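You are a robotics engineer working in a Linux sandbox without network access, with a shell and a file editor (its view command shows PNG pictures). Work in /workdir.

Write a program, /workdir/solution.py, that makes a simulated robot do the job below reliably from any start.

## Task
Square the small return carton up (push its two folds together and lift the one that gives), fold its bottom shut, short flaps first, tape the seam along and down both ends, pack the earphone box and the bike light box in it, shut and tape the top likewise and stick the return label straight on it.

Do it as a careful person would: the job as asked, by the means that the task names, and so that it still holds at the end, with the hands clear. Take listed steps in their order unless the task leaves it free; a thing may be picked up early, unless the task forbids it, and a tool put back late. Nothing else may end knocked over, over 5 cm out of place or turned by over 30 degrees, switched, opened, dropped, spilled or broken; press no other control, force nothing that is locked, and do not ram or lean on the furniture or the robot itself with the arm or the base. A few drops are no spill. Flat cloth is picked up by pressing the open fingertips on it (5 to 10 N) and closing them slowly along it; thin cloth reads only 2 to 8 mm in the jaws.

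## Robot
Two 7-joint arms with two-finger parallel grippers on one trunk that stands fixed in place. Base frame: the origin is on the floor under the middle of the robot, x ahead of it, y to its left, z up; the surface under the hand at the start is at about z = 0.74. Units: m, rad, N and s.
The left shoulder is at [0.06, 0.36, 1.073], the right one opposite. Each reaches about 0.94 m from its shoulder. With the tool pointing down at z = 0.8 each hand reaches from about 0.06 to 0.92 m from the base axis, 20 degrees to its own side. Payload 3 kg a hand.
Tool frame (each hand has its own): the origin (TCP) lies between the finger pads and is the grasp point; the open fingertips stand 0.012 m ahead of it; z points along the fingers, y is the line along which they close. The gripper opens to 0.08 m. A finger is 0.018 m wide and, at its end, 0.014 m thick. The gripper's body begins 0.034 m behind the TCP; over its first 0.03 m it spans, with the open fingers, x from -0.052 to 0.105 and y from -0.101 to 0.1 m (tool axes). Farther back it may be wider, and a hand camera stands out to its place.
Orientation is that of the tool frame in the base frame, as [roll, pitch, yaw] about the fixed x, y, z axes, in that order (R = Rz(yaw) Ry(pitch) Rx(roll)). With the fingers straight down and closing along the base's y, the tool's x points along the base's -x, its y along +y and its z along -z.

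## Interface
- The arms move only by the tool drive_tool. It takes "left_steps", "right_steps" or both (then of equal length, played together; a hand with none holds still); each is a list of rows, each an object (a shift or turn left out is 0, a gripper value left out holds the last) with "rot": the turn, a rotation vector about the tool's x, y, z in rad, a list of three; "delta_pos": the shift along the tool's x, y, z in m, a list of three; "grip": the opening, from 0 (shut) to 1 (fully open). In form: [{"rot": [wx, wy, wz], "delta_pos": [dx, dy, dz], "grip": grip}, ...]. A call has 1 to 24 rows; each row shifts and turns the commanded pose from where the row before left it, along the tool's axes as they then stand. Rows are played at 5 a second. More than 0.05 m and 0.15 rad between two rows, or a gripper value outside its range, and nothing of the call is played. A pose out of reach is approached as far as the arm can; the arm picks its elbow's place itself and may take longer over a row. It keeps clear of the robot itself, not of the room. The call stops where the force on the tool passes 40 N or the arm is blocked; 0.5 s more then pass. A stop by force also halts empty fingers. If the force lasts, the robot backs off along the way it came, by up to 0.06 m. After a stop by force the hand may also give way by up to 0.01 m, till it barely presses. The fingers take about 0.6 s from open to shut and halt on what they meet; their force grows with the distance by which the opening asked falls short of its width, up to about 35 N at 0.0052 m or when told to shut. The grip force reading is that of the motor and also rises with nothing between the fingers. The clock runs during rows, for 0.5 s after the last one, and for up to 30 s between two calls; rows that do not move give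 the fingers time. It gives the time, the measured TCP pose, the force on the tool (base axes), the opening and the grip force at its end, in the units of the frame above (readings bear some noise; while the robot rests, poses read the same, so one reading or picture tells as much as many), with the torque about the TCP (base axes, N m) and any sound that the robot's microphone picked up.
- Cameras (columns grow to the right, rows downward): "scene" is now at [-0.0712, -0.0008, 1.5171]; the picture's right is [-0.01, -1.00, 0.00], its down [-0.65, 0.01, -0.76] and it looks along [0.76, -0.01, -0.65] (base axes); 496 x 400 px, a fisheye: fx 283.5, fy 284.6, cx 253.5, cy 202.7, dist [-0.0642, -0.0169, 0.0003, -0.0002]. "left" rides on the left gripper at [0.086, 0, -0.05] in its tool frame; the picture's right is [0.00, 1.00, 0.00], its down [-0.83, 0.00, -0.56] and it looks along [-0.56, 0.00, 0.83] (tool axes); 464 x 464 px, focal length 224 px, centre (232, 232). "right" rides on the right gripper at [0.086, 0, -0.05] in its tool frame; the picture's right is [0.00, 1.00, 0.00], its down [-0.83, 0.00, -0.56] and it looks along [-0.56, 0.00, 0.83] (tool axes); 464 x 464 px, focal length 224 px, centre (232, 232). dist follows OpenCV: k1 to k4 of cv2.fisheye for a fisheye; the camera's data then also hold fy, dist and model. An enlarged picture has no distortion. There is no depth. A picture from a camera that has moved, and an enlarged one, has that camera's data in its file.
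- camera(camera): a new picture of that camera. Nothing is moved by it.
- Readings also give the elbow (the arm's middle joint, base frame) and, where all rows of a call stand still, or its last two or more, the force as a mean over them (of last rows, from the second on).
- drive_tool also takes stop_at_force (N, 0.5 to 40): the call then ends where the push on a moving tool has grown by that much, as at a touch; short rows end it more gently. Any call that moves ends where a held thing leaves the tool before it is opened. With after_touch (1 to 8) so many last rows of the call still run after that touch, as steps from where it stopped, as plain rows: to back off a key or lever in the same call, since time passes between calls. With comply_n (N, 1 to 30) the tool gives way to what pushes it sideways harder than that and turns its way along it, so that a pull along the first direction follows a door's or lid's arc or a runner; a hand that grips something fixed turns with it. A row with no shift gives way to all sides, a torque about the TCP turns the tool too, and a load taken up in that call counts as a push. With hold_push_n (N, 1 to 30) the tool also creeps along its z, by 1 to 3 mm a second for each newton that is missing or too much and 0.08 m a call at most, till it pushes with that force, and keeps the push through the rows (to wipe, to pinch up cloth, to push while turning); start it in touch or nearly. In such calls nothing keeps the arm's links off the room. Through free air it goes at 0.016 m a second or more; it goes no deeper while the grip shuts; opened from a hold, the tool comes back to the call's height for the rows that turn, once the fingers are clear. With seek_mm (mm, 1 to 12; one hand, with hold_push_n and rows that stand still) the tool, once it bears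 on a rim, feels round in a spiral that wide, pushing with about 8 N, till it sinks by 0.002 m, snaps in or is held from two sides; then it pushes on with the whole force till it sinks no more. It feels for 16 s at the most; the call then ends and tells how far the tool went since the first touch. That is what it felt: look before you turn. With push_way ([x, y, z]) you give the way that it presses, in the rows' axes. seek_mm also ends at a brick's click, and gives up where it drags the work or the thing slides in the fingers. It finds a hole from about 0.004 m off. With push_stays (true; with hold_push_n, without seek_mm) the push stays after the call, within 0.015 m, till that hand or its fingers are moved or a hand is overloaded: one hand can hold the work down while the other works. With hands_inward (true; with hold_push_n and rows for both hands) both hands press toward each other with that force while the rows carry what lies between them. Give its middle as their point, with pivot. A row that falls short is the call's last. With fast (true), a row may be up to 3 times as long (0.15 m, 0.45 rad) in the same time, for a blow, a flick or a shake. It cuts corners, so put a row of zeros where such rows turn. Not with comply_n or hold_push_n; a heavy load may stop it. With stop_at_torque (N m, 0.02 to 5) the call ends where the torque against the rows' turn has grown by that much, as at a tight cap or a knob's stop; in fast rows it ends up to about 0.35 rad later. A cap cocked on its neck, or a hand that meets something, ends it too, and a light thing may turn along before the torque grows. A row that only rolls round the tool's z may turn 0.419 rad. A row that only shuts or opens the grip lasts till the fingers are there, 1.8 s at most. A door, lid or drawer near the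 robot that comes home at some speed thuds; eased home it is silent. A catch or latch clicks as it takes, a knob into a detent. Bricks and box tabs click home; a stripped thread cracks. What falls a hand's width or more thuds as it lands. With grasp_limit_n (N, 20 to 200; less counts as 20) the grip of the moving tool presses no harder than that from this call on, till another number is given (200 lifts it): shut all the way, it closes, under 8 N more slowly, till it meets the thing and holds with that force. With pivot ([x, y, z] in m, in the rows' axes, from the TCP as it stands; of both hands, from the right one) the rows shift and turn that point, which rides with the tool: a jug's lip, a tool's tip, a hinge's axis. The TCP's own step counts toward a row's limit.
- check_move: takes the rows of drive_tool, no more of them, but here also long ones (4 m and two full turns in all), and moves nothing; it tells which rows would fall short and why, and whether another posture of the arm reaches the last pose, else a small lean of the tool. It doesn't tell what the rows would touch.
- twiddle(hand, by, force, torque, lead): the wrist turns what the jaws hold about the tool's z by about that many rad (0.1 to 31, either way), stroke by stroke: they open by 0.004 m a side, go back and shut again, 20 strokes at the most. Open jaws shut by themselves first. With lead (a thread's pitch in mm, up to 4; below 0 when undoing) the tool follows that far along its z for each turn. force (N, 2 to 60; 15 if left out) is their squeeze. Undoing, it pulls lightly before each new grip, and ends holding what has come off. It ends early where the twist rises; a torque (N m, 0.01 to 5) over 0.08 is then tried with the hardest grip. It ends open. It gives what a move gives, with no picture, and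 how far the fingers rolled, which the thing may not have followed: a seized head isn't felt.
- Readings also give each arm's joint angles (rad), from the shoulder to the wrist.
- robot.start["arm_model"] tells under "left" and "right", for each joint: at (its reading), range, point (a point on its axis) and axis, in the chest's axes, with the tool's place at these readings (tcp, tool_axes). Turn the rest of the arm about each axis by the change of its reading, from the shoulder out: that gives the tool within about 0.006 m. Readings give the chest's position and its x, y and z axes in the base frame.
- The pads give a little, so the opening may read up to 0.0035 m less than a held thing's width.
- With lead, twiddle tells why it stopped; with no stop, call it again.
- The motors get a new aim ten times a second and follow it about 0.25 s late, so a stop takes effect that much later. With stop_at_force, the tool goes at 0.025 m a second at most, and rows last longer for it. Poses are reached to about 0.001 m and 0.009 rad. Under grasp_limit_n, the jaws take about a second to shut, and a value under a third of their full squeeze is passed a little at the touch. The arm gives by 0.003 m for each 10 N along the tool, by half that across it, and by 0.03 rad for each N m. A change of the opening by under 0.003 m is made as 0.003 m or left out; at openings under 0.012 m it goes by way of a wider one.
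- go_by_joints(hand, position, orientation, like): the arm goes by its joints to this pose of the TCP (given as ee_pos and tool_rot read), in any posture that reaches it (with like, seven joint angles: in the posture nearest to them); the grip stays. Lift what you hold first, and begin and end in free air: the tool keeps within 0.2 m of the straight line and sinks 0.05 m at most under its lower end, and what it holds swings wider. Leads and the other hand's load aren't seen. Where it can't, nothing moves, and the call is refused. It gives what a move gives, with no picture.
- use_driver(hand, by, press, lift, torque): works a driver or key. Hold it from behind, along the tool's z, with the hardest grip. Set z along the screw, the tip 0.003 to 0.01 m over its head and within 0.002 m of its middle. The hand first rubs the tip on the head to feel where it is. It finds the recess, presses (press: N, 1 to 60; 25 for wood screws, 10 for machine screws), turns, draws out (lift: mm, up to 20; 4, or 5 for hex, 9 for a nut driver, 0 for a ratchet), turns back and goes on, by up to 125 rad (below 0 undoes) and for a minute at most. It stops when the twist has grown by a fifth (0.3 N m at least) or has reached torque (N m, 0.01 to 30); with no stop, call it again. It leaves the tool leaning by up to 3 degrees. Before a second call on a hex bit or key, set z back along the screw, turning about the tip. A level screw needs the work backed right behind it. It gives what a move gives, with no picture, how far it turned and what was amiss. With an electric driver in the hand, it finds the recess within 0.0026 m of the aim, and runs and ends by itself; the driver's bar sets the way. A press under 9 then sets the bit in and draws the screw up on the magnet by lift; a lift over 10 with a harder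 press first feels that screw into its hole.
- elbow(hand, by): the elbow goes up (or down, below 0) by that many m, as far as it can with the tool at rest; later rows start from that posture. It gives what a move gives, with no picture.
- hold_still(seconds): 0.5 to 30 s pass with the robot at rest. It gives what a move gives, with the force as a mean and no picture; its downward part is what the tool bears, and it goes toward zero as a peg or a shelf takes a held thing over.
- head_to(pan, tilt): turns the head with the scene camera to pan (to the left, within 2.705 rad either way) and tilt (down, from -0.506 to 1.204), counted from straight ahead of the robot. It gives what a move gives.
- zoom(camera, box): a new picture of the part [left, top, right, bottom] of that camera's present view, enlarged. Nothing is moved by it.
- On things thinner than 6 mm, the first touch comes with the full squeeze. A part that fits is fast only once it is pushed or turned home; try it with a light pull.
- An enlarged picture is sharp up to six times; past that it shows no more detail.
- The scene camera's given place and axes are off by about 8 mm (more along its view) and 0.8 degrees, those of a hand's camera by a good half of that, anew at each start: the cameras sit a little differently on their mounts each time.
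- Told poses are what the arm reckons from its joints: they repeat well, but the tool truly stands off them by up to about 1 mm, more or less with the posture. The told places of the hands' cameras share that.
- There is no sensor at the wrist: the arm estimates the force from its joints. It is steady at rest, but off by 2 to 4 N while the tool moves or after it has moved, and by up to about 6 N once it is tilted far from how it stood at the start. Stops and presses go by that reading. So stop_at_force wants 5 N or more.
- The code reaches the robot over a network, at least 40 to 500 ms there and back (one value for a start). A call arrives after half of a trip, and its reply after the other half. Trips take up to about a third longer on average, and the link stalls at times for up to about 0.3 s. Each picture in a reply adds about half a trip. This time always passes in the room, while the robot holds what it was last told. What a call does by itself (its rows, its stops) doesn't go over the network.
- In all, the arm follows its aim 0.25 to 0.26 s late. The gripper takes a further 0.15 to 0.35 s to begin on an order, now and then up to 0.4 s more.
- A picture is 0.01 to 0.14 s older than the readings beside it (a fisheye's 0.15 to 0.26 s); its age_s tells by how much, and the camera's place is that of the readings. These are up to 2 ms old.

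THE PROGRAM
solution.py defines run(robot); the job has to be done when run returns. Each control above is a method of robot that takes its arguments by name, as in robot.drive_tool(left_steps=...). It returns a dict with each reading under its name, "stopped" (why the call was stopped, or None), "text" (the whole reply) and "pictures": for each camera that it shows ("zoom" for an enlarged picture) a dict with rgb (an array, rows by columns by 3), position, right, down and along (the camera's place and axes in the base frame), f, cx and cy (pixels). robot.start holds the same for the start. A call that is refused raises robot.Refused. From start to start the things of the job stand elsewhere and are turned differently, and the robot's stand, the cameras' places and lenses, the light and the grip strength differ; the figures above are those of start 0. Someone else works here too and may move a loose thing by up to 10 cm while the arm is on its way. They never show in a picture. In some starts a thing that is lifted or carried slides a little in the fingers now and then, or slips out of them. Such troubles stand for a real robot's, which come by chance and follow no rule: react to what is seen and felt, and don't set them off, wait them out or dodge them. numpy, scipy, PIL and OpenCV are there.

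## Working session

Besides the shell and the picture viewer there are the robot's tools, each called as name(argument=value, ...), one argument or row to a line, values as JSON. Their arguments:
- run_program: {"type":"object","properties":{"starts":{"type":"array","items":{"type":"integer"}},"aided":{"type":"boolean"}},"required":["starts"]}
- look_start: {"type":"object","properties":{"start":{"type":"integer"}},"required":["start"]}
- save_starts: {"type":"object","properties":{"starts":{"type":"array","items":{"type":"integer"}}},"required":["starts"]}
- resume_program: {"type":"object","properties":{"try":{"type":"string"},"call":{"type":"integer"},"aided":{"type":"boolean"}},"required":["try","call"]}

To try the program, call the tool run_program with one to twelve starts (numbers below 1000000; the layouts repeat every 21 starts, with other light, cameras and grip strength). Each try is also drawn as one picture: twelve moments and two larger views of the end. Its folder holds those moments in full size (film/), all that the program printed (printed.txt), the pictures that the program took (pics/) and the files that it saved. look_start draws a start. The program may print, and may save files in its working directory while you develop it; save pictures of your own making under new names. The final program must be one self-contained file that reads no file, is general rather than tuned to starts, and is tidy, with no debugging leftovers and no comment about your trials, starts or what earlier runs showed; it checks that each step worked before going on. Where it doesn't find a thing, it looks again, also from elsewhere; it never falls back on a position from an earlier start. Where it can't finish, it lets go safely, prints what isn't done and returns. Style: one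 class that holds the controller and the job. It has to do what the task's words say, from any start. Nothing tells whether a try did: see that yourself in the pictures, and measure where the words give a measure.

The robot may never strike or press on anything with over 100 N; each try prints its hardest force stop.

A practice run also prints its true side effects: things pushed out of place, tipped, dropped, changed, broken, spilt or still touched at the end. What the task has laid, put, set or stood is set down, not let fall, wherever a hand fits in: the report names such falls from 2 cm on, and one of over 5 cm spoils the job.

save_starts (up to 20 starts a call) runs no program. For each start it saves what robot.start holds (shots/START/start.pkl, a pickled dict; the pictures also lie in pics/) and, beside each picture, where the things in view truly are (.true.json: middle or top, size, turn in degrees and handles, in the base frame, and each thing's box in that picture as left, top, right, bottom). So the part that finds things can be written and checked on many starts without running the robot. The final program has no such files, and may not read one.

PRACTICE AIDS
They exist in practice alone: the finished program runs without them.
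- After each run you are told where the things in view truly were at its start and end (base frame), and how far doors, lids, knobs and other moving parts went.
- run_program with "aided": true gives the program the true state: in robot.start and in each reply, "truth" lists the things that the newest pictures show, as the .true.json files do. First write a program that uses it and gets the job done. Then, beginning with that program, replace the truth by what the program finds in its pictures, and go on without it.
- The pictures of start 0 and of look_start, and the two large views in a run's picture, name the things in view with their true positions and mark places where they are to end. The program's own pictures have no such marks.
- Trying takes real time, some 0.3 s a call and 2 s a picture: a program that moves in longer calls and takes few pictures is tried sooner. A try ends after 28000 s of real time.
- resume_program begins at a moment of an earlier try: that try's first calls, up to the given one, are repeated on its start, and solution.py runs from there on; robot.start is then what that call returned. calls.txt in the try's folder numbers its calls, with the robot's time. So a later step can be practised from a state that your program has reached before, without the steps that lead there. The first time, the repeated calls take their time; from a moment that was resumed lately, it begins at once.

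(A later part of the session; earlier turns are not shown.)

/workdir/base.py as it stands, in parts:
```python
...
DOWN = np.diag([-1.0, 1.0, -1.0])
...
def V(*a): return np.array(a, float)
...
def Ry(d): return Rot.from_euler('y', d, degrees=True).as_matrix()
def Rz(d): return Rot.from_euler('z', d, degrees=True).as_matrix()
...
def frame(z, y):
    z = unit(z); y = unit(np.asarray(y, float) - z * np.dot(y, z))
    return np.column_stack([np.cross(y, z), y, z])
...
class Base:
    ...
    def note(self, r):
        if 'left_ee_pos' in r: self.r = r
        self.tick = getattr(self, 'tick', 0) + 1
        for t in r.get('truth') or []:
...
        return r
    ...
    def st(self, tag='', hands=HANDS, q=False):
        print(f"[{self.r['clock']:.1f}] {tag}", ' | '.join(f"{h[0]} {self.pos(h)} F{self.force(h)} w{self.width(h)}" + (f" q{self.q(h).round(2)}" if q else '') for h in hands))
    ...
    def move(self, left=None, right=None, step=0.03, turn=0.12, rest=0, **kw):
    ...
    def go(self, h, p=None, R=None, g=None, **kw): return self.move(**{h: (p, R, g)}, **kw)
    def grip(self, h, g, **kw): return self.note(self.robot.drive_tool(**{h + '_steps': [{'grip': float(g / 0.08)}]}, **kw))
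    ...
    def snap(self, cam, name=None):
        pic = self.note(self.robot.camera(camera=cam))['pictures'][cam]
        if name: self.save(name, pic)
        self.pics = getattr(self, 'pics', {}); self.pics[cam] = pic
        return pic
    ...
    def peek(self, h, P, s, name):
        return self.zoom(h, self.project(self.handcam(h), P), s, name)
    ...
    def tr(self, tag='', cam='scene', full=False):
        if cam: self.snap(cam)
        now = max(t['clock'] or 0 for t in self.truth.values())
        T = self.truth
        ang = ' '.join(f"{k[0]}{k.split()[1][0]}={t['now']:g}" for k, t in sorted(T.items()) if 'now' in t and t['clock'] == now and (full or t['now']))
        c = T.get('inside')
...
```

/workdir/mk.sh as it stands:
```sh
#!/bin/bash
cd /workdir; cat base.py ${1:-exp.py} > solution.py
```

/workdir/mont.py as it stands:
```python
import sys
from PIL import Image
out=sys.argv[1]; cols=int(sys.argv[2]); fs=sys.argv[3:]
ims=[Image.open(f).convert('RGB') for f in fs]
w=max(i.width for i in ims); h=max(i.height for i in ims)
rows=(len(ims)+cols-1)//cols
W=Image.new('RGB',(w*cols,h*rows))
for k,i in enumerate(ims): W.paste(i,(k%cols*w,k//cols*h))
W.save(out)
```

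resume_program(
  try="runs/013_start3",
  call=24,
  aided=true,
)

```text
start 3: the program crashed; ended at 45 s after 5 calls; force stops 0; side effects: rt carton back is still touched; picture: runs/016_start3/film.png
truly, at the start (base frame, m): earphone box middle [0.612, 0.407, 0.757], turned 27.0 degrees; small return carton inside top [0.653, 0.105, 0.818], turned -90.0 degrees; bike light box middle [0.892, 0.083, 0.76], turned -93.0 degrees; return label middle [0.738, -0.425, 0.815], turned -90.0 degrees; red tape gun middle [0.719, -0.262, 0.769], turned 0.0 degrees; small return carton back bottom flap middle [0.609, -0.045, 0.751], turned to 0.0 degrees (shut 90.0, open 0.0); small return carton back wall middle [0.695, -0.045, 0.751], turned to 178.0 degrees (shut 90.0, open 0.0); small return carton left bottom flap middle [0.613, 0.14, 0.748], turned to 0.0 degrees (shut 90.0, open 0.0); small return carton back top flap middle [0.781, -0.045, 0.751], turned to 0.0 degrees (shut 90.0, open 0.0); small return carton front bottom flap middle [0.609, 0.105, 0.742], turned to 0.0 degrees (shut 90.0, open 0.0); label feeder middle [0.771, -0.425, 0.777], turned -90.0 degrees; small return carton left wall middle [0.695, 0.14, 0.748], turned to 2.0 degrees (shut 90.0, open 0.0); small return carton left top flap middle [0.777, 0.14, 0.748], turned to 0.0 degrees (shut 90.0, open 0.0); small return carton front top flap middle [0.781, 0.105, 0.742], turned to 0.0 degrees (shut 90.0, open 0.0)
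truly, at the end (base frame, m): small return carton middle [0.694, 0.133, 0.742], turned -90.0 degrees; earphone box middle [0.612, 0.407, 0.757], turned 27.0 degrees; bike light box middle [0.892, 0.083, 0.76], turned -93.0 degrees; return label middle [0.738, -0.425, 0.815], turned -90.0 degrees; small return carton back wall middle [0.694, 0.124, 0.895], turned to 93.5 degrees (shut 90.0, open 0.0); small return carton left wall middle [0.694, 0.24, 0.819], turned to 86.5 degrees (shut 90.0, open 0.0); small return carton back top flap middle [0.781, 0.124, 0.895], turned to 0.1 degrees (shut 90.0, open 0.0); small return carton back bottom flap middle [0.608, 0.124, 0.895], turned to 0.1 degrees (shut 90.0, open 0.0); small return carton left top flap middle [0.777, 0.24, 0.819], turned to 0.0 degrees (shut 90.0, open 0.0); small return carton left bottom flap middle [0.612, 0.24, 0.819], turned to 0.0 degrees (shut 90.0, open 0.0); small return carton front top flap middle [0.781, 0.133, 0.742], turned to 0.2 degrees (shut 90.0, open 0.0); small return carton front bottom flap middle [0.608, 0.133, 0.742], turned to 0.0 degrees (shut 90.0, open 0.0); small return carton right wall middle [0.694, 0.016, 0.818], turned to 86.5 degrees (shut 90.0, open 0.0); small return carton right top flap middle [0.777, 0.016, 0.818], turned to -0.0 degrees (shut 90.0, open 0.0); small return carton right bottom flap middle [0.612, 0.017, 0.818], turned to -0.0 degrees (shut 90.0, open 0.0); red tape gun middle [0.719, -0.262, 0.769], turned 0.0 degrees
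truly, parts that move: small return carton back bottom flap turns from 90 (shut) to 0 (open) degrees: 0 at the start, 0 to 0.1 on the way, 0.1 at the end; small return carton back wall turns from 90 (shut) to 0 (open) degrees: 178 at the start, 92.8 to 178 on the way, 93.5 at the end; small return carton left bottom flap turns from 90 (shut) to 0 (open) degrees: 0 at the start, 0 to 0 on the way, 0 at the end; small return carton back top flap turns from 90 (shut) to 0 (open) degrees: 0 at the start, 0 to 0.1 on the way, 0.1 at the end; small return carton front bottom flap turns from 90 (shut) to 0 (open) degrees: 0 at the start, 0 to 0 on the way, 0 at the end; small return carton left wall turns from 90 (shut) to 0 (open) degrees: 2 at the start, 2 to 87.2 on the way, 86.5 at the end; small return carton left top flap turns from 90 (shut) to 0 (open) degrees: 0 at the start, 0 to 0 on the way, 0 at the end; small return carton front top flap turns from 90 (shut) to 0 (open) degrees: 0 at the start, 0 to 0.2 on the way, 0.2 at the end
[41.5] touch l [0.6947 0.2043 0.9095] F[-0.6  0.5  4.8] w0.055 | r [0.6965 0.0054 0.9052] F[ 0.6 -0.2  7.7] w0.055
[42.8] press l [0.6949 0.2041 0.9094] F[-2.5  0.6  8.9] w0.055 | r [0.6965 0.0052 0.9052] F[ 0.8 -0.5  7.6] w0.055
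Traceback (most recent call last):
  File "solution.py", line 134, in run
    b.go('right',b.pos('right')+V(0,-0.1,0.1)); b.tr()
                                                ~~~~^^
  File "solution.py", line 126, in tr
    print('  TR', tag, ang, 'in', c['top'], c['yaw'], [(k, T[k].get('centre'), T[k].get('yaw'), T[k].get('tilt')) for k in T if 'now' not in T[k] and k != 'inside' and T[k]['clock'] == now and full])
                                  ~^^^^^^^
TypeError: 'NoneType' object is not subscriptable
```

```bash
cd /workdir && sed -i "s/c = T.get('inside')/c = T.get('inside') or T.get('carton') or {}/; s/'in', c\['top'\], c\['yaw'\]/'in', c.get('top', c.get('centre')), c.get('yaw')/" base.py; ./mk.sh
```

```text
(no output)
```

resume_program(
  try="runs/013_start3",
  call=24,
  aided=true,
)

```text
start 3: the program ran to its end; ended at 77 s after 23 calls; force stops 0; side effects: none; picture: runs/017_start3/film.png
truly, at the start (base frame, m): earphone box middle [0.612, 0.407, 0.757], turned 27.0 degrees; small return carton inside top [0.653, 0.105, 0.818], turned -90.0 degrees; bike light box middle [0.892, 0.083, 0.76], turned -93.0 degrees; return label middle [0.738, -0.425, 0.815], turned -90.0 degrees; red tape gun middle [0.719, -0.262, 0.769], turned 0.0 degrees; small return carton back bottom flap middle [0.609, -0.045, 0.751], turned to 0.0 degrees (shut 90.0, open 0.0); small return carton back wall middle [0.695, -0.045, 0.751], turned to 178.0 degrees (shut 90.0, open 0.0); small return carton left bottom flap middle [0.613, 0.14, 0.748], turned to 0.0 degrees (shut 90.0, open 0.0); small return carton back top flap middle [0.781, -0.045, 0.751], turned to 0.0 degrees (shut 90.0, open 0.0); small return carton front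 bottom flap middle [0.609, 0.105, 0.742], turned to 0.0 degrees (shut 90.0, open 0.0); label feeder middle [0.771, -0.425, 0.777], turned -90.0 degrees; small return carton left wall middle [0.695, 0.14, 0.748], turned to 2.0 degrees (shut 90.0, open 0.0); small return carton left top flap middle [0.777, 0.14, 0.748], turned to 0.0 degrees (shut 90.0, open 0.0); small return carton front top flap middle [0.781, 0.105, 0.742], turned to 0.0 degrees (shut 90.0, open 0.0)
truly, at the end (base frame, m): small return carton middle [0.691, 0.112, 0.742], turned -91.0 degrees; earphone box middle [0.612, 0.407, 0.757], turned 27.0 degrees; bike light box middle [0.892, 0.083, 0.76], turned -93.0 degrees; return label middle [0.738, -0.425, 0.815], turned -90.0 degrees; small return carton left wall middle [0.693, 0.207, 0.817], turned to 76.8 degrees (shut 90.0, open 0.0); small return carton back wall middle [0.69, 0.078, 0.892], turned to 103.2 degrees (shut 90.0, open 0.0); small return carton left top flap middle [0.776, 0.205, 0.817], turned to 0.0 degrees (shut 90.0, open 0.0); small return carton left bottom flap middle [0.611, 0.209, 0.817], turned to 0.0 degrees (shut 90.0, open 0.0); small return carton back top flap middle [0.776, 0.076, 0.892], turned to 0.1 degrees (shut 90.0, open 0.0); small return carton back bottom flap middle [0.604, 0.08, 0.892], turned to 0.1 degrees (shut 90.0, open 0.0); small return carton right wall middle [0.688, -0.017, 0.816], turned to 76.8 degrees (shut 90.0, open 0.0); small return carton right top flap middle [0.77, -0.018, 0.816], turned to -0.0 degrees (shut 90.0, open 0.0); small return carton right bottom flap middle [0.605, -0.015, 0.816], turned to -0.0 degrees (shut 90.0, open 0.0); small return carton front top flap middle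 [0.777, 0.11, 0.742], turned to 0.3 degrees (shut 90.0, open 0.0); small return carton front bottom flap middle [0.605, 0.114, 0.742], turned to 0.1 degrees (shut 90.0, open 0.0); red tape gun middle [0.719, -0.262, 0.769], turned 0.0 degrees
truly, parts that move: small return carton back bottom flap turns from 90 (shut) to 0 (open) degrees: 0 at the start, 0 to 0.1 on the way, 0.1 at the end; small return carton back wall turns from 90 (shut) to 0 (open) degrees: 178 at the start, 55.1 to 178 on the way, 103.2 at the end; small return carton left bottom flap turns from 90 (shut) to 0 (open) degrees: 0 at the start, 0 to 0 on the way, 0 at the end; small return carton back top flap turns from 90 (shut) to 0 (open) degrees: 0 at the start, 0 to 0.1 on the way, 0.1 at the end; small return carton front bottom flap turns from 90 (shut) to 0 (open) degrees: 0 at the start, 0 to 0.1 on the way, 0.1 at the end; small return carton left wall turns from 90 (shut) to 0 (open) degrees: 2 at the start, 2 to 124.9 on the way, 76.8 at the end; small return carton left top flap turns from 90 (shut) to 0 (open) degrees: 0 at the start, 0 to 0 on the way, 0 at the end; small return carton front top flap turns from 90 (shut) to 0 (open) degrees: 0 at the start, 0 to 0.3 on the way, 0.3 at the end
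[41.5] touch l [0.6947 0.2043 0.9095] F[-0.6  0.5  4.8] w0.055 | r [0.6965 0.0054 0.9052] F[ 0.6 -0.2  7.7] w0.055
[42.8] press l [0.6949 0.2041 0.9094] F[-2.5  0.6  8.9] w0.055 | r [0.6965 0.0052 0.9052] F[ 0.8 -0.5  7.6] w0.055
  TR  bb=0.1 bt=0.1 bw=93.5 ft=0.2 lw=86.5 in [0.694, 0.133, 0.742] -90.0 []
[47.7] 120 l [0.6953 0.2888 0.8866] F[0.7 0.2 2.4] w0.0554
  TR  bb=0.1 bt=0.1 bw=58 ft=0.2 lw=122 rw=122 in [0.695, 0.13, 0.742] -90.0 []
[50.9] 150 l [0.6948 0.3436 0.8301] F[0.4 0.9 1.7] w0.0554
  TR  bb=0.1 bt=0.1 bw=55.1 ft=0.2 lw=124.9 rw=124.9 in [0.65, 0.179, 0.868] -91.0 []
[54.0] 120 l [0.6952 0.2885 0.8855] F[1.2 1.3 0.6] w0.0554
  TR  bb=0.1 bt=0.1 bw=58.5 ft=0.2 lw=121.5 rw=121.5 in [0.65, 0.179, 0.868] -91.0 []
[56.8] 100 l [0.6946 0.2398 0.9055] F[-1.1  2.5  5.5] w0.055
  TR  bb=0.1 bt=0.1 bw=76.8 ft=0.3 lw=103.2 rw=103.2 in [0.65, 0.179, 0.868] -91.0 []
[59.0] 90 l [0.6942 0.2129 0.9093] F[-1.8  2.1  7.8] w0.055
  TR  bb=0.1 bt=0.1 bw=87.1 ft=0.3 lw=92.9 in [0.65, 0.179, 0.868] -91.0 []
[60.7] lift l [0.695  0.2138 0.9097] F[-0.3  1.3  0.6] w0.055
  TR  bb=0.1 bt=0.1 bw=86.8 ft=0.3 lw=93.2 rw=93.2 in [0.65, 0.179, 0.868] -91.0 []
[62.7] lift l [0.6949 0.2141 0.9155] F[ 0.5  0.8 -0.7] w0.055
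  TR  bb=0.1 bt=0.1 bw=103.2 fb=0.1 ft=0.3 lw=76.8 in [0.65, 0.179, 0.868] -91.0 []
[66.1] lift l [0.6946 0.2142 0.9349] F[-0.2 -0.3 -0.4] w0.055
  TR  bb=0.1 bt=0.1 bw=103.2 fb=0.1 ft=0.3 lw=76.8 in [0.65, 0.179, 0.868] -91.0 []
  TR  bb=0.1 bt=0.1 bw=103.2 fb=0.1 ft=0.3 lw=76.8 in [0.65, 0.179, 0.868] -91.0 []
```

```bash
cd /workdir
cat > exp.py <<'EOF'
ROLLER=V(-0.1935,-0.0345,0)
def gunR(lam,yaw=0):
    return Rz(yaw)@Ry(-lam)@np.column_stack([V(0,0,1),V(1,0,0),V(0,1,0)])
def gp(roller,lam):
    R=gunR(lam); return (np.asarray(roller)-R@ROLLER,R)
def run(robot):
    b=Base(robot)
    b.note(robot.head_to(pan=0.0,tilt=0.75))
    def show(tag):
        b.snap('right',tag)
        print('   ',tag,[(k,{a:v for a,v in t.items() if a not in('name','box','clock')}) for k,t in b.truth.items() if 'tape' in k and t['clock']==b.tick])
    RL=frame([0,-0.4,-1],[1,0,0])
    b.move(left=(V(0.695,0.17,0.85),RL,0.06),right=(V(0.668,-0.279,0.87),DOWN,0.05),step=0.04)
    b.move(left=(V(0.695,0.15,0.7595),),right=(V(0.668,-0.279,0.769),),step=0.02,rest=2); b.st()
    b.grip('right',0); b.st('grip'); print(b.r['right_finger_force'])
    b.go('right',V(0.668,-0.279,0.90),step=0.02,rest=4); b.st('lifted'); print(b.r['right_torque']); show('lifted')
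    b.go('right',V(0.62,-0.2,1.08),step=0.03)
    p,R=gp(V(0.78,-0.06,0.85),10)
    b.go('right',p,R,rest=3); b.st('up',q=True); show('up'); b.snap('scene','s')
    b.go('right',*gp(V(0.78,-0.06,0.772),10),step=0.01,rest=3); b.st()
    for z in [0.765,0.763,0.761,0.759]:
        b.go('right',*gp(V(0.78,-0.06,z),10),step=0.002,rest=3); b.st('z%g'%z,['right'])
    show('down')
    for x in [0.76,0.72,0.68]:
        b.go('right',*gp(V(x,-0.06,0.759),10),step=0.005,rest=3); b.st('x%g'%x,['right']); print(b.r['right_torque'])
    show('drawn'); b.peek('left',[0.72,-0.06,0.76],80,'l')
    b.go('right',*gp(V(0.65,-0.06,0.80),10),step=0.005,rest=3); b.st('lift',['right']); show('lift'); b.peek('left',[0.72,-0.06,0.76],80,'l')
EOF
./mk.sh
```

```text
(no output)
```

run_program(
  starts=[3],
  aided=true,
)

```text
start 3: the program ran to its end; ended at 40 s after 24 calls; force stops 0; side effects: rt carton left is still touched; rt gun is still touched; picture: runs/018_start3/film.png
truly, at the start (base frame, m): earphone box middle [0.612, 0.407, 0.757], turned 27.0 degrees; small return carton inside top [0.653, 0.105, 0.818], turned -90.0 degrees; bike light box middle [0.892, 0.083, 0.76], turned -93.0 degrees; return label middle [0.738, -0.425, 0.815], turned -90.0 degrees; red tape gun middle [0.719, -0.262, 0.769], turned 0.0 degrees; small return carton back bottom flap middle [0.609, -0.045, 0.751], turned to 0.0 degrees (shut 90.0, open 0.0); small return carton back wall middle [0.695, -0.045, 0.751], turned to 178.0 degrees (shut 90.0, open 0.0); small return carton left bottom flap middle [0.613, 0.14, 0.748], turned to 0.0 degrees (shut 90.0, open 0.0); small return carton back top flap middle [0.781, -0.045, 0.751], turned to 0.0 degrees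 (shut 90.0, open 0.0); small return carton front bottom flap middle [0.609, 0.105, 0.742], turned to 0.0 degrees (shut 90.0, open 0.0); label feeder middle [0.771, -0.425, 0.777], turned -90.0 degrees; small return carton left wall middle [0.695, 0.14, 0.748], turned to 2.0 degrees (shut 90.0, open 0.0); small return carton left top flap middle [0.777, 0.14, 0.748], turned to 0.0 degrees (shut 90.0, open 0.0); small return carton front top flap middle [0.781, 0.105, 0.742], turned to 0.0 degrees (shut 90.0, open 0.0)
truly, at the end (base frame, m): earphone box middle [0.612, 0.407, 0.757], turned 27.0 degrees; small return carton inside top [0.654, 0.104, 0.818], turned -90.0 degrees; bike light box middle [0.892, 0.083, 0.76], turned -93.0 degrees; return label middle [0.738, -0.425, 0.815], turned -90.0 degrees; small return carton left wall middle [0.696, 0.139, 0.748], turned to 2.0 degrees (shut 90.0, open 0.0); red tape gun middle [0.677, -0.058, 0.95], turned 1.0 degrees; small return carton left top flap middle [0.779, 0.139, 0.748], turned to 0.0 degrees (shut 90.0, open 0.0); small return carton left bottom flap middle [0.614, 0.139, 0.748], turned to 0.0 degrees (shut 90.0, open 0.0); small return carton front bottom flap middle [0.61, 0.104, 0.742], turned to 0.0 degrees (shut 90.0, open 0.0); small return carton back wall middle [0.696, -0.046, 0.751], turned to 178.0 degrees (shut 90.0, open 0.0); small return carton back top flap middle [0.782, -0.046, 0.751], turned to 0.5 degrees (shut 90.0, open 0.0); small return carton back bottom flap middle [0.61, -0.046, 0.751], turned to 0.0 degrees (shut 90.0, open 0.0); carton leaflet middle [1.099, 0.02, 0.873], turned -90.0 degrees; label feeder middle [0.771, -0.425, 0.777], turned -90.0 degrees
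truly, parts that move: small return carton back bottom flap turns from 90 (shut) to 0 (open) degrees: 0 at the start, 0 to 0 on the way, 0 at the end; small return carton back wall turns from 90 (shut) to 0 (open) degrees: 178 at the start, 178 to 178 on the way, 178 at the end; small return carton left bottom flap turns from 90 (shut) to 0 (open) degrees: 0 at the start, 0 to 0 on the way, 0 at the end; small return carton back top flap turns from 90 (shut) to 0 (open) degrees: 0 at the start, 0 to 0.6 on the way, 0.5 at the end; small return carton front bottom flap turns from 90 (shut) to 0 (open) degrees: 0 at the start, 0 to 0 on the way, 0 at the end; small return carton left wall turns from 90 (shut) to 0 (open) degrees: 2 at the start, 2 to 2 on the way, 2 at the end; small return carton left top flap turns from 90 (shut) to 0 (open) degrees: 0 at the start, 0 to 0 on the way, 0 at the end; small return carton front top flap turns from 90 (shut) to 0 (open) degrees: 0 at the start, 0 to 0 on the way, 0 at the end
[6.8]  l [0.6958 0.1504 0.7641] F[-3.1  4.5 11. ] w0.0601 | r [ 0.6678 -0.2782  0.7695] F[-1.   0.5 -0.1] w0.0499
[8.2] grip l [0.6958 0.1504 0.7641] F[-2.4  3.9 10.5] w0.0601 | r [ 0.6674 -0.2782  0.7698] F[-0.4  0.9  3.3] w0.0218
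41.8
[11.0] lifted l [0.6959 0.1503 0.7641] F[-2.9  4.3 11. ] w0.0601 | r [ 0.6681 -0.2788  0.9001] F[ 1.5  2.4 -5.3] w0.0218
[-0.38, 0.46, 0.03]
    lifted [('red tape gun', {'centre': [0.719, -0.261, 0.899], 'size': [0.307, 0.125, 0.058], 'yaw': 0.0, 'tilt': 0, 'foot_top_z': [0.87, 0.929], 'handles': [[0.625, -0.279, 0.899]]})]
[17.9] up l [0.6961 0.1501 0.7641] F[-2.   3.8 10.8] w0.0601 q[ 0.05  0.82  0.25  1.75  0.38  0.54 -1.68] | r [ 0.7797 -0.0593  1.0468] F[ 0.7 -2.5 -7. ] w0.0218 q[-0.09  0.84  0.35  1.34  1.44  1.3   0.82]
    up [('red tape gun', {'centre': [0.806, -0.058, 1.0], 'size': [0.307, 0.125, 0.058], 'yaw': 1.0, 'tilt': 90, 'foot_top_z': [0.838, 1.162], 'handles': [[0.772, -0.059, 1.089]]})]
[21.3]  l [0.6962 0.1501 0.7641] F[-1.9  3.7 10.7] w0.0601 | r [ 0.7795 -0.0586  0.9688] F[ 0.8 -3.3 -5.9] w0.0218
[23.3] z0.765 r [ 0.7798 -0.0589  0.9621] F[-0.8 -2.7 -6.4] w0.0218
[24.7] z0.763 r [ 0.7795 -0.0592  0.9606] F[ 0.1 -3.1 -5.4] w0.0218
[26.1] z0.761 r [ 0.7801 -0.059   0.9595] F[ 0.9 -1.9 -0.1] w0.0218
[27.5] z0.759 r [ 0.78   -0.0587  0.9595] F[ 0.8 -2.   4.2] w0.0218
    down [('red tape gun', {'centre': [0.806, -0.058, 0.912], 'size': [0.307, 0.125, 0.058], 'yaw': 0.0, 'tilt': 90, 'foot_top_z': [0.75, 1.075], 'handles': [[0.772, -0.058, 1.001]]})]
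[29.8] x0.76 r [ 0.7611 -0.0589  0.9592] F[ 3.4 -0.8  4.4] w0.0218
[0.54, -0.3, 0.28]
[32.6] x0.72 r [ 0.721  -0.0588  0.9597] F[ 3.9 -1.8  6. ] w0.0218
[0.56, -0.49, 0.41]
[35.4] x0.68 r [ 0.6812 -0.0587  0.9597] F[ 0.  -2.7  3.3] w0.0218
[0.5, -0.28, -0.06]
    drawn [('red tape gun', {'centre': [0.707, -0.058, 0.913], 'size': [0.307, 0.125, 0.058], 'yaw': 0.0, 'tilt': 90, 'foot_top_z': [0.751, 1.075], 'handles': [[0.673, -0.058, 1.002]]})]
[39.5] lift r [ 0.651  -0.0593  0.9969] F[ 2.2 -3.1 -7.2] w0.0218
    lift [('red tape gun', {'centre': [0.677, -0.058, 0.95], 'size': [0.307, 0.125, 0.058], 'yaw': 1.0, 'tilt': 90, 'foot_top_z': [0.788, 1.112], 'handles': [[0.643, -0.058, 1.039]]})]
```

```bash
cd /workdir; cat > last.sh <<'EOF'
#!/bin/bash
# montage of the v*.png of the last run
d=$(ls -d /workdir/runs/*/ | tail -1); cd $d; python3 /workdir/mont.py /workdir/tmp/m.png ${1:-3} ${2:-v*.png}; echo $d $(ls ${2:-v*.png})
EOF
chmod +x last.sh; ./last.sh 4; head -12 $(ls -d runs/*/ | tail -1)printed.txt
```

```text
/workdir/runs/018_start3/ v01_lifted.png v02_up.png v03_s.png v04_down.png v05_drawn.png v06_l.png v07_lift.png v08_l.png
[6.8]  l [0.6958 0.1504 0.7641] F[-3.1  4.5 11. ] w0.0601 | r [ 0.6678 -0.2782  0.7695] F[-1.   0.5 -0.1] w0.0499
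[8.2] grip l [0.6958 0.1504 0.7641] F[-2.4  3.9 10.5] w0.0601 | r [ 0.6674 -0.2782  0.7698] F[-0.4  0.9  3.3] w0.0218
41.8
[11.0] lifted l [0.6959 0.1503 0.7641] F[-2.9  4.3 11. ] w0.0601 | r [ 0.6681 -0.2788  0.9001] F[ 1.5  2.4 -5.3] w0.0218
[-0.38, 0.46, 0.03]
    lifted [('red tape gun', {'centre': [0.719, -0.261, 0.899], 'size': [0.307, 0.125, 0.058], 'yaw': 0.0, 'tilt': 0, 'foot_top_z': [0.87, 0.929], 'handles': [[0.625, -0.279, 0.899]]})]
[17.9] up l [0.6961 0.1501 0.7641] F[-2.   3.8 10.8] w0.0601 q[ 0.05  0.82  0.25  1.75  0.38  0.54 -1.68] | r [ 0.7797 -0.0593  1.0468] F[ 0.7 -2.5 -7. ] w0.0218 q[-0.09  0.84  0.35  1.34  1.44  1.3   0.82]
    up [('red tape gun', {'centre': [0.806, -0.058, 1.0], 'size': [0.307, 0.125, 0.058], 'yaw': 1.0, 'tilt': 90, 'foot_top_z': [0.838, 1.162], 'handles': [[0.772, -0.059, 1.089]]})]
[21.3]  l [0.6962 0.1501 0.7641] F[-1.9  3.7 10.7] w0.0601 | r [ 0.7795 -0.0586  0.9688] F[ 0.8 -3.3 -5.9] w0.0218
[23.3] z0.765 r [ 0.7798 -0.0589  0.9621] F[-0.8 -2.7 -6.4] w0.0218
[24.7] z0.763 r [ 0.7795 -0.0592  0.9606] F[ 0.1 -3.1 -5.4] w0.0218
[26.1] z0.761 r [ 0.7801 -0.059   0.9595] F[ 0.9 -1.9 -0.1] w0.0218
```

View /workdir/tmp/m.png

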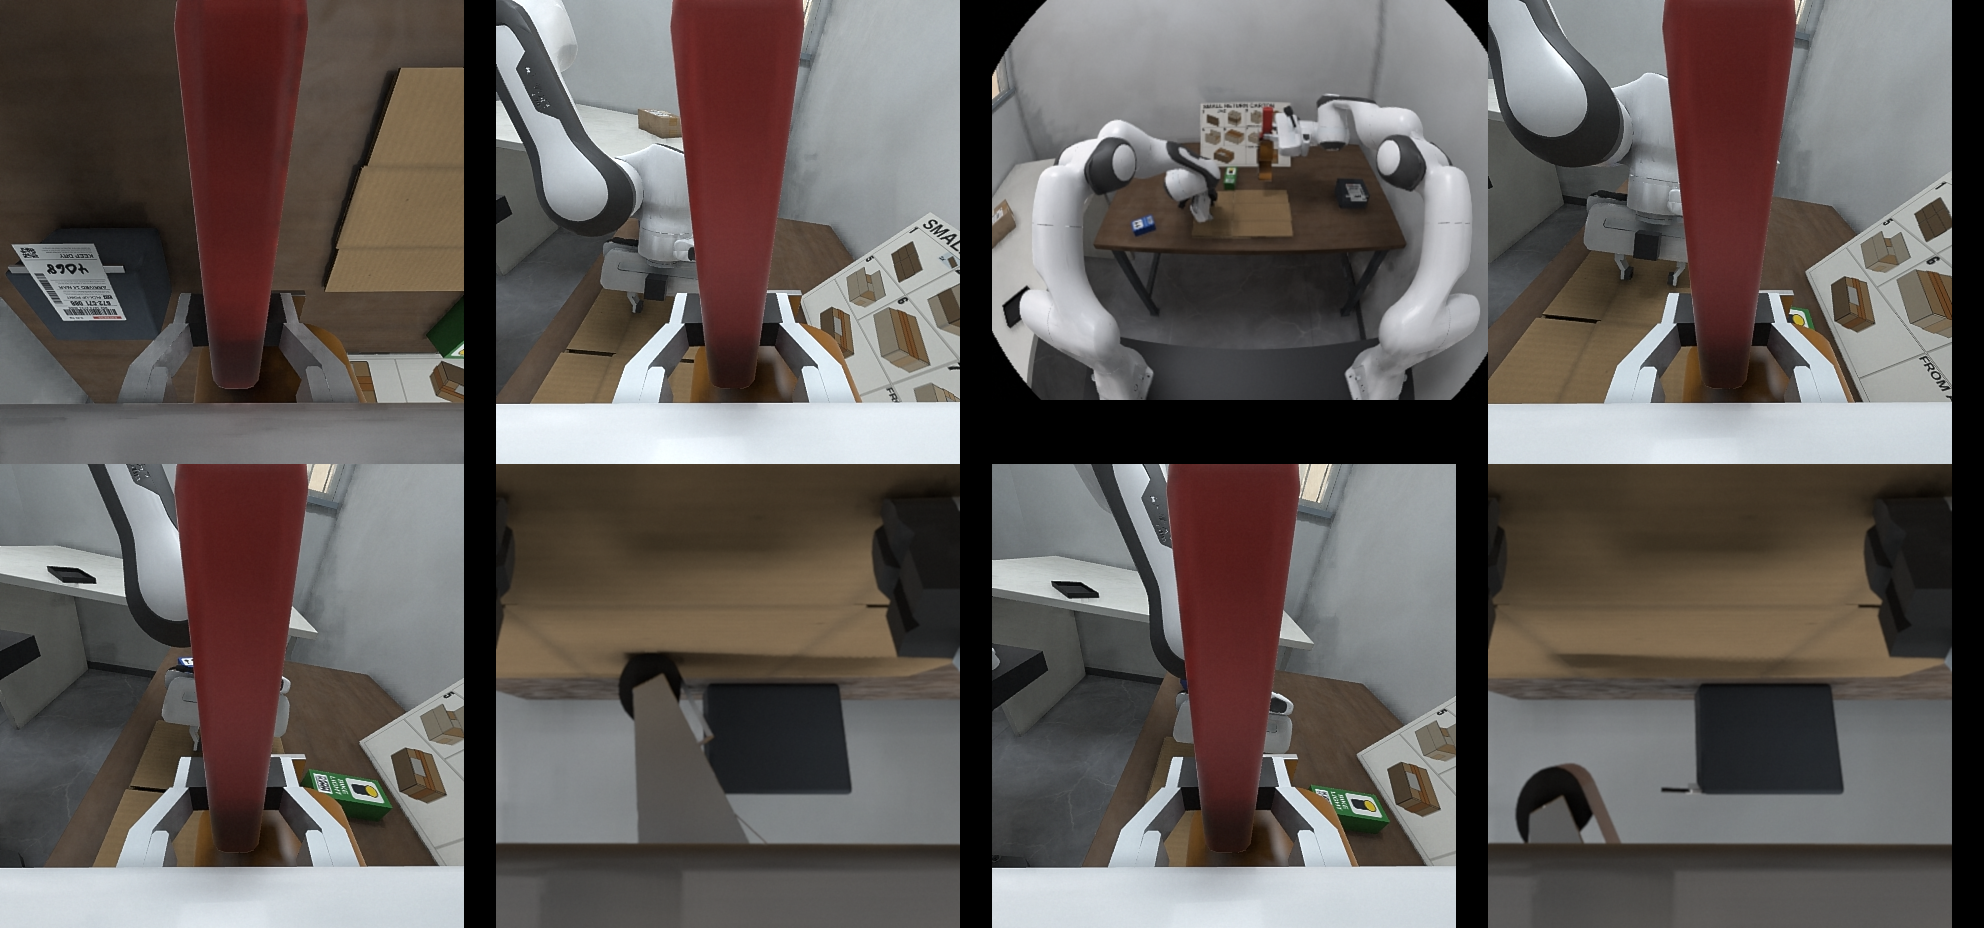

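```bash
cd /workdir && ls && cat base.py
```

```text
base.py
exp.py
exp0.py
kin.py
last.sh
mk.sh
mont.py
pics
runs
shots
solution.py
sq.py
start0
tmp
vis.py
import numpy as np
import cv2
from scipy.spatial.transform import Rotation as Rot
from PIL import Image

DOWN = np.diag([-1.0, 1.0, -1.0])
HANDS = ('left', 'right')
def V(*a): return np.array(a, float)
def Rx(d): return Rot.from_euler('x', d, degrees=True).as_matrix()
def Ry(d): return Rot.from_euler('y', d, degrees=True).as_matrix()
def Rz(d): return Rot.from_euler('z', d, degrees=True).as_matrix()
def unit(v): v = np.asarray(v, float); return v / np.linalg.norm(v)
def frame(z, y):
    z = unit(z); y = unit(np.asarray(y, float) - z * np.dot(y, z))
    return np.column_stack([np.cross(y, z), y, z])
np.set_printoptions(precision=4, suppress=True, linewidth=160)

class Base:
    def __init__(self, robot):
        self.robot = robot
        self.r = robot.start
        self.n = 0
        self.truth = {}
        self.note(robot.start)
        self.cmd = {h: (self.pos(h), self.rot(h)) for h in HANDS}
    def note(self, r):
        if 'left_ee_pos' in r: self.r = r
        self.tick = getattr(self, 'tick', 0) + 1
        for t in r.get('truth') or []:
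            self.truth[t['name'].replace('small return carton ', '').replace('small return ', '')] = dict(t, clock=self.tick)
        return r
    def pos(self, h): return np.array(self.r[h + '_ee_pos'], float)
    def rot(self, h): return Rot.from_euler('xyz', self.r[h + '_tool_rot']).as_matrix()
    def force(self, h): return np.array(self.r[h + '_ft_force'], float)
    def q(self, h): return np.array(self.r[h + '_joint angles'], float)
    def width(self, h): return self.r[h + '_grip_width']
    def st(self, tag='', hands=HANDS, q=False):
        print(f"[{self.r['clock']:.1f}] {tag}", ' | '.join(f"{h[0]} {self.pos(h)} F{self.force(h)} w{self.width(h)}" + (f" q{self.q(h).round(2)}" if q else '') for h in hands))
    def jump(self, h, p, R, like=None):
        kw = {} if like is None else {'like': [float(v) for v in like]}
        r = self.note(self.robot.go_by_joints(hand=h, position=[float(v) for v in p], orientation=[float(v) for v in Rot.from_matrix(R).as_euler('xyz')], **kw))
        self.cmd[h] = (self.pos(h), self.rot(h))
        return r
    def rows(self, paths, step=0.03, turn=0.12):
        n = max(len(w) for w in paths.values())
        cur = {h: self.cmd[h] for h in paths}
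        out = {h: [] for h in paths}
        for k in range(n):
            tg = {}
            m = 1
            for h, w in paths.items():
                e = w[min(k, len(w) - 1)]
                p = cur[h][0] if e[0] is None else np.asarray(e[0], float)
                R = cur[h][1] if len(e) < 2 or e[1] is None else e[1]
                g = e[2] if len(e) > 2 else None
                rv = Rot.from_matrix(cur[h][1].T @ R).as_rotvec()
                tg[h] = (p, R, g, rv)
                m = max(m, int(np.ceil(np.linalg.norm(p - cur[h][0]) / step - 1e-6)), int(np.ceil(np.linalg.norm(rv) / turn - 1e-6)))
            for h, (p, R, g, rv) in tg.items():
                Rc = cur[h][1]
                for i in range(m):
                    row = {'delta_pos': [float(v) for v in Rc.T @ (p - cur[h][0]) / m], 'rot': [float(v) for v in rv / m]}
                    if g is not None: row['grip'] = float(np.clip(g / 0.08, 0, 1))
                    out[h].append(row)
                    Rc = Rc @ Rot.from_rotvec(rv / m).as_matrix()
                cur[h] = (p, R)
        self.goal = cur
        return out
    def move(self, left=None, right=None, step=0.03, turn=0.12, rest=0, **kw):
        paths = {h: (w if isinstance(w, list) else [w]) for h, w in (('left', left), ('right', right)) if w is not None}
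        out = self.rows(paths, step, turn)
        for h in out: out[h] += [{'delta_pos': [0, 0, 0]}] * rest
        n = len(next(iter(out.values())))
        k = -(-n // 24); size = -(-n // k)
        for i in range(0, n, size):
            r = self.note(self.robot.drive_tool(**{h + '_steps': w[i:i + size] for h, w in out.items()}, **kw))
            if r['stopped']: break
        for h in out:
            self.cmd[h] = self.goal[h]
            if r['stopped'] or 'hold_push_n' in kw or 'comply_n' in kw: self.cmd[h] = (self.pos(h), self.rot(h))
        if r['stopped'] and 'as was asked' not in r['stopped']: print('   STOP', r['clock'], r['stopped'][:160])
        extra = [l for l in r['text'].split('\n') if not l.startswith(('clock', 'left_', 'right_', 'chest', 'head', 'left joints', 'right joints', 'stop'))]
        if extra: print('    TEXT', r['clock'], [e[:200] for e in extra])
        return r
    def go(self, h, p=None, R=None, g=None, **kw): return self.move(**{h: (p, R, g)}, **kw)
    def grip(self, h, g, **kw): return self.note(self.robot.drive_tool(**{h + '_steps': [{'grip': float(g / 0.08)}]}, **kw))
    def wait(self, s): return self.note(self.robot.hold_still(seconds=s))
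    def save(self, name, pic):
        self.n += 1
        Image.fromarray(pic['rgb']).save(f'v{self.n:02d}_{name}.png')
    def snap(self, cam, name=None):
        pic = self.note(self.robot.camera(camera=cam))['pictures'][cam]
        if name: self.save(name, pic)
        self.pics = getattr(self, 'pics', {}); self.pics[cam] = pic
        return pic
    def project(self, pic, P):
        d = np.asarray(P, float) - pic['position']
        x, y, z = d @ pic['right'], d @ pic['down'], d @ pic['along']
        if pic.get('model') == 'fisheye':
            r = np.hypot(x, y); th = np.arctan2(r, z); k = pic['dist']
            s = th * (1 + k[0] * th**2 + k[1] * th**4 + k[2] * th**6 + k[3] * th**8) / np.maximum(r, 1e-9)
            return np.stack([pic['cx'] + pic['f'] * x * s, pic['cy'] + pic['fy'] * y * s], -1)
        return np.stack([pic['cx'] + pic['f'] * x / z, pic['cy'] + pic['f'] * y / z], -1)
    def zoom(self, cam, uv, s, name=None):
        W, H = (496, 400) if cam == 'scene' else (464, 464)
        u = int(np.clip(uv[0], s, W - s)); v = int(np.clip(uv[1], s, H - s))
        pic = self.note(self.robot.zoom(camera=cam, box=[u - s, v - s, u + s, v + s]))['pictures']['zoom']
        if name: self.save(name, pic)
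        return pic
    def handcam(self, h):
        R = self.rot(h)
        return dict(position=self.pos(h) + R @ V(0.086, 0, -0.05), right=R @ V(0, 1, 0), down=R @ V(-0.827, 0, -0.562), along=R @ V(-0.562, 0, 0.827), f=224, cx=232, cy=232)
    def peek(self, h, P, s, name):
        return self.zoom(h, self.project(self.handcam(h), P), s, name)
    def look_pose(self, target, dist, az, el, roll=0):
        R = Rz(az) @ Ry(-(56 - el)) @ DOWN
        al = R @ V(-0.562, 0, 0.827)
        R = Rot.from_rotvec(al * np.radians(roll)).as_matrix() @ R
        return np.array(target) - dist * al - R @ V(0.086, 0, -0.05), R
    def tr(self, tag='', cam='scene', full=False):
        if cam: self.snap(cam)
        now = max(t['clock'] or 0 for t in self.truth.values())
        T = self.truth
        ang = ' '.join(f"{k[0]}{k.split()[1][0]}={t['now']:g}" for k, t in sorted(T.items()) if 'now' in t and t['clock'] == now and (full or t['now']))
        c = T.get('inside') or T.get('carton') or {}
        print('  TR', tag, ang, 'in', c.get('top', c.get('centre')), c.get('yaw'), [(k, T[k].get('centre'), T[k].get('yaw'), T[k].get('tilt')) for k in T if 'now' not in T[k] and k != 'inside' and T[k]['clock'] == now and full])
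```

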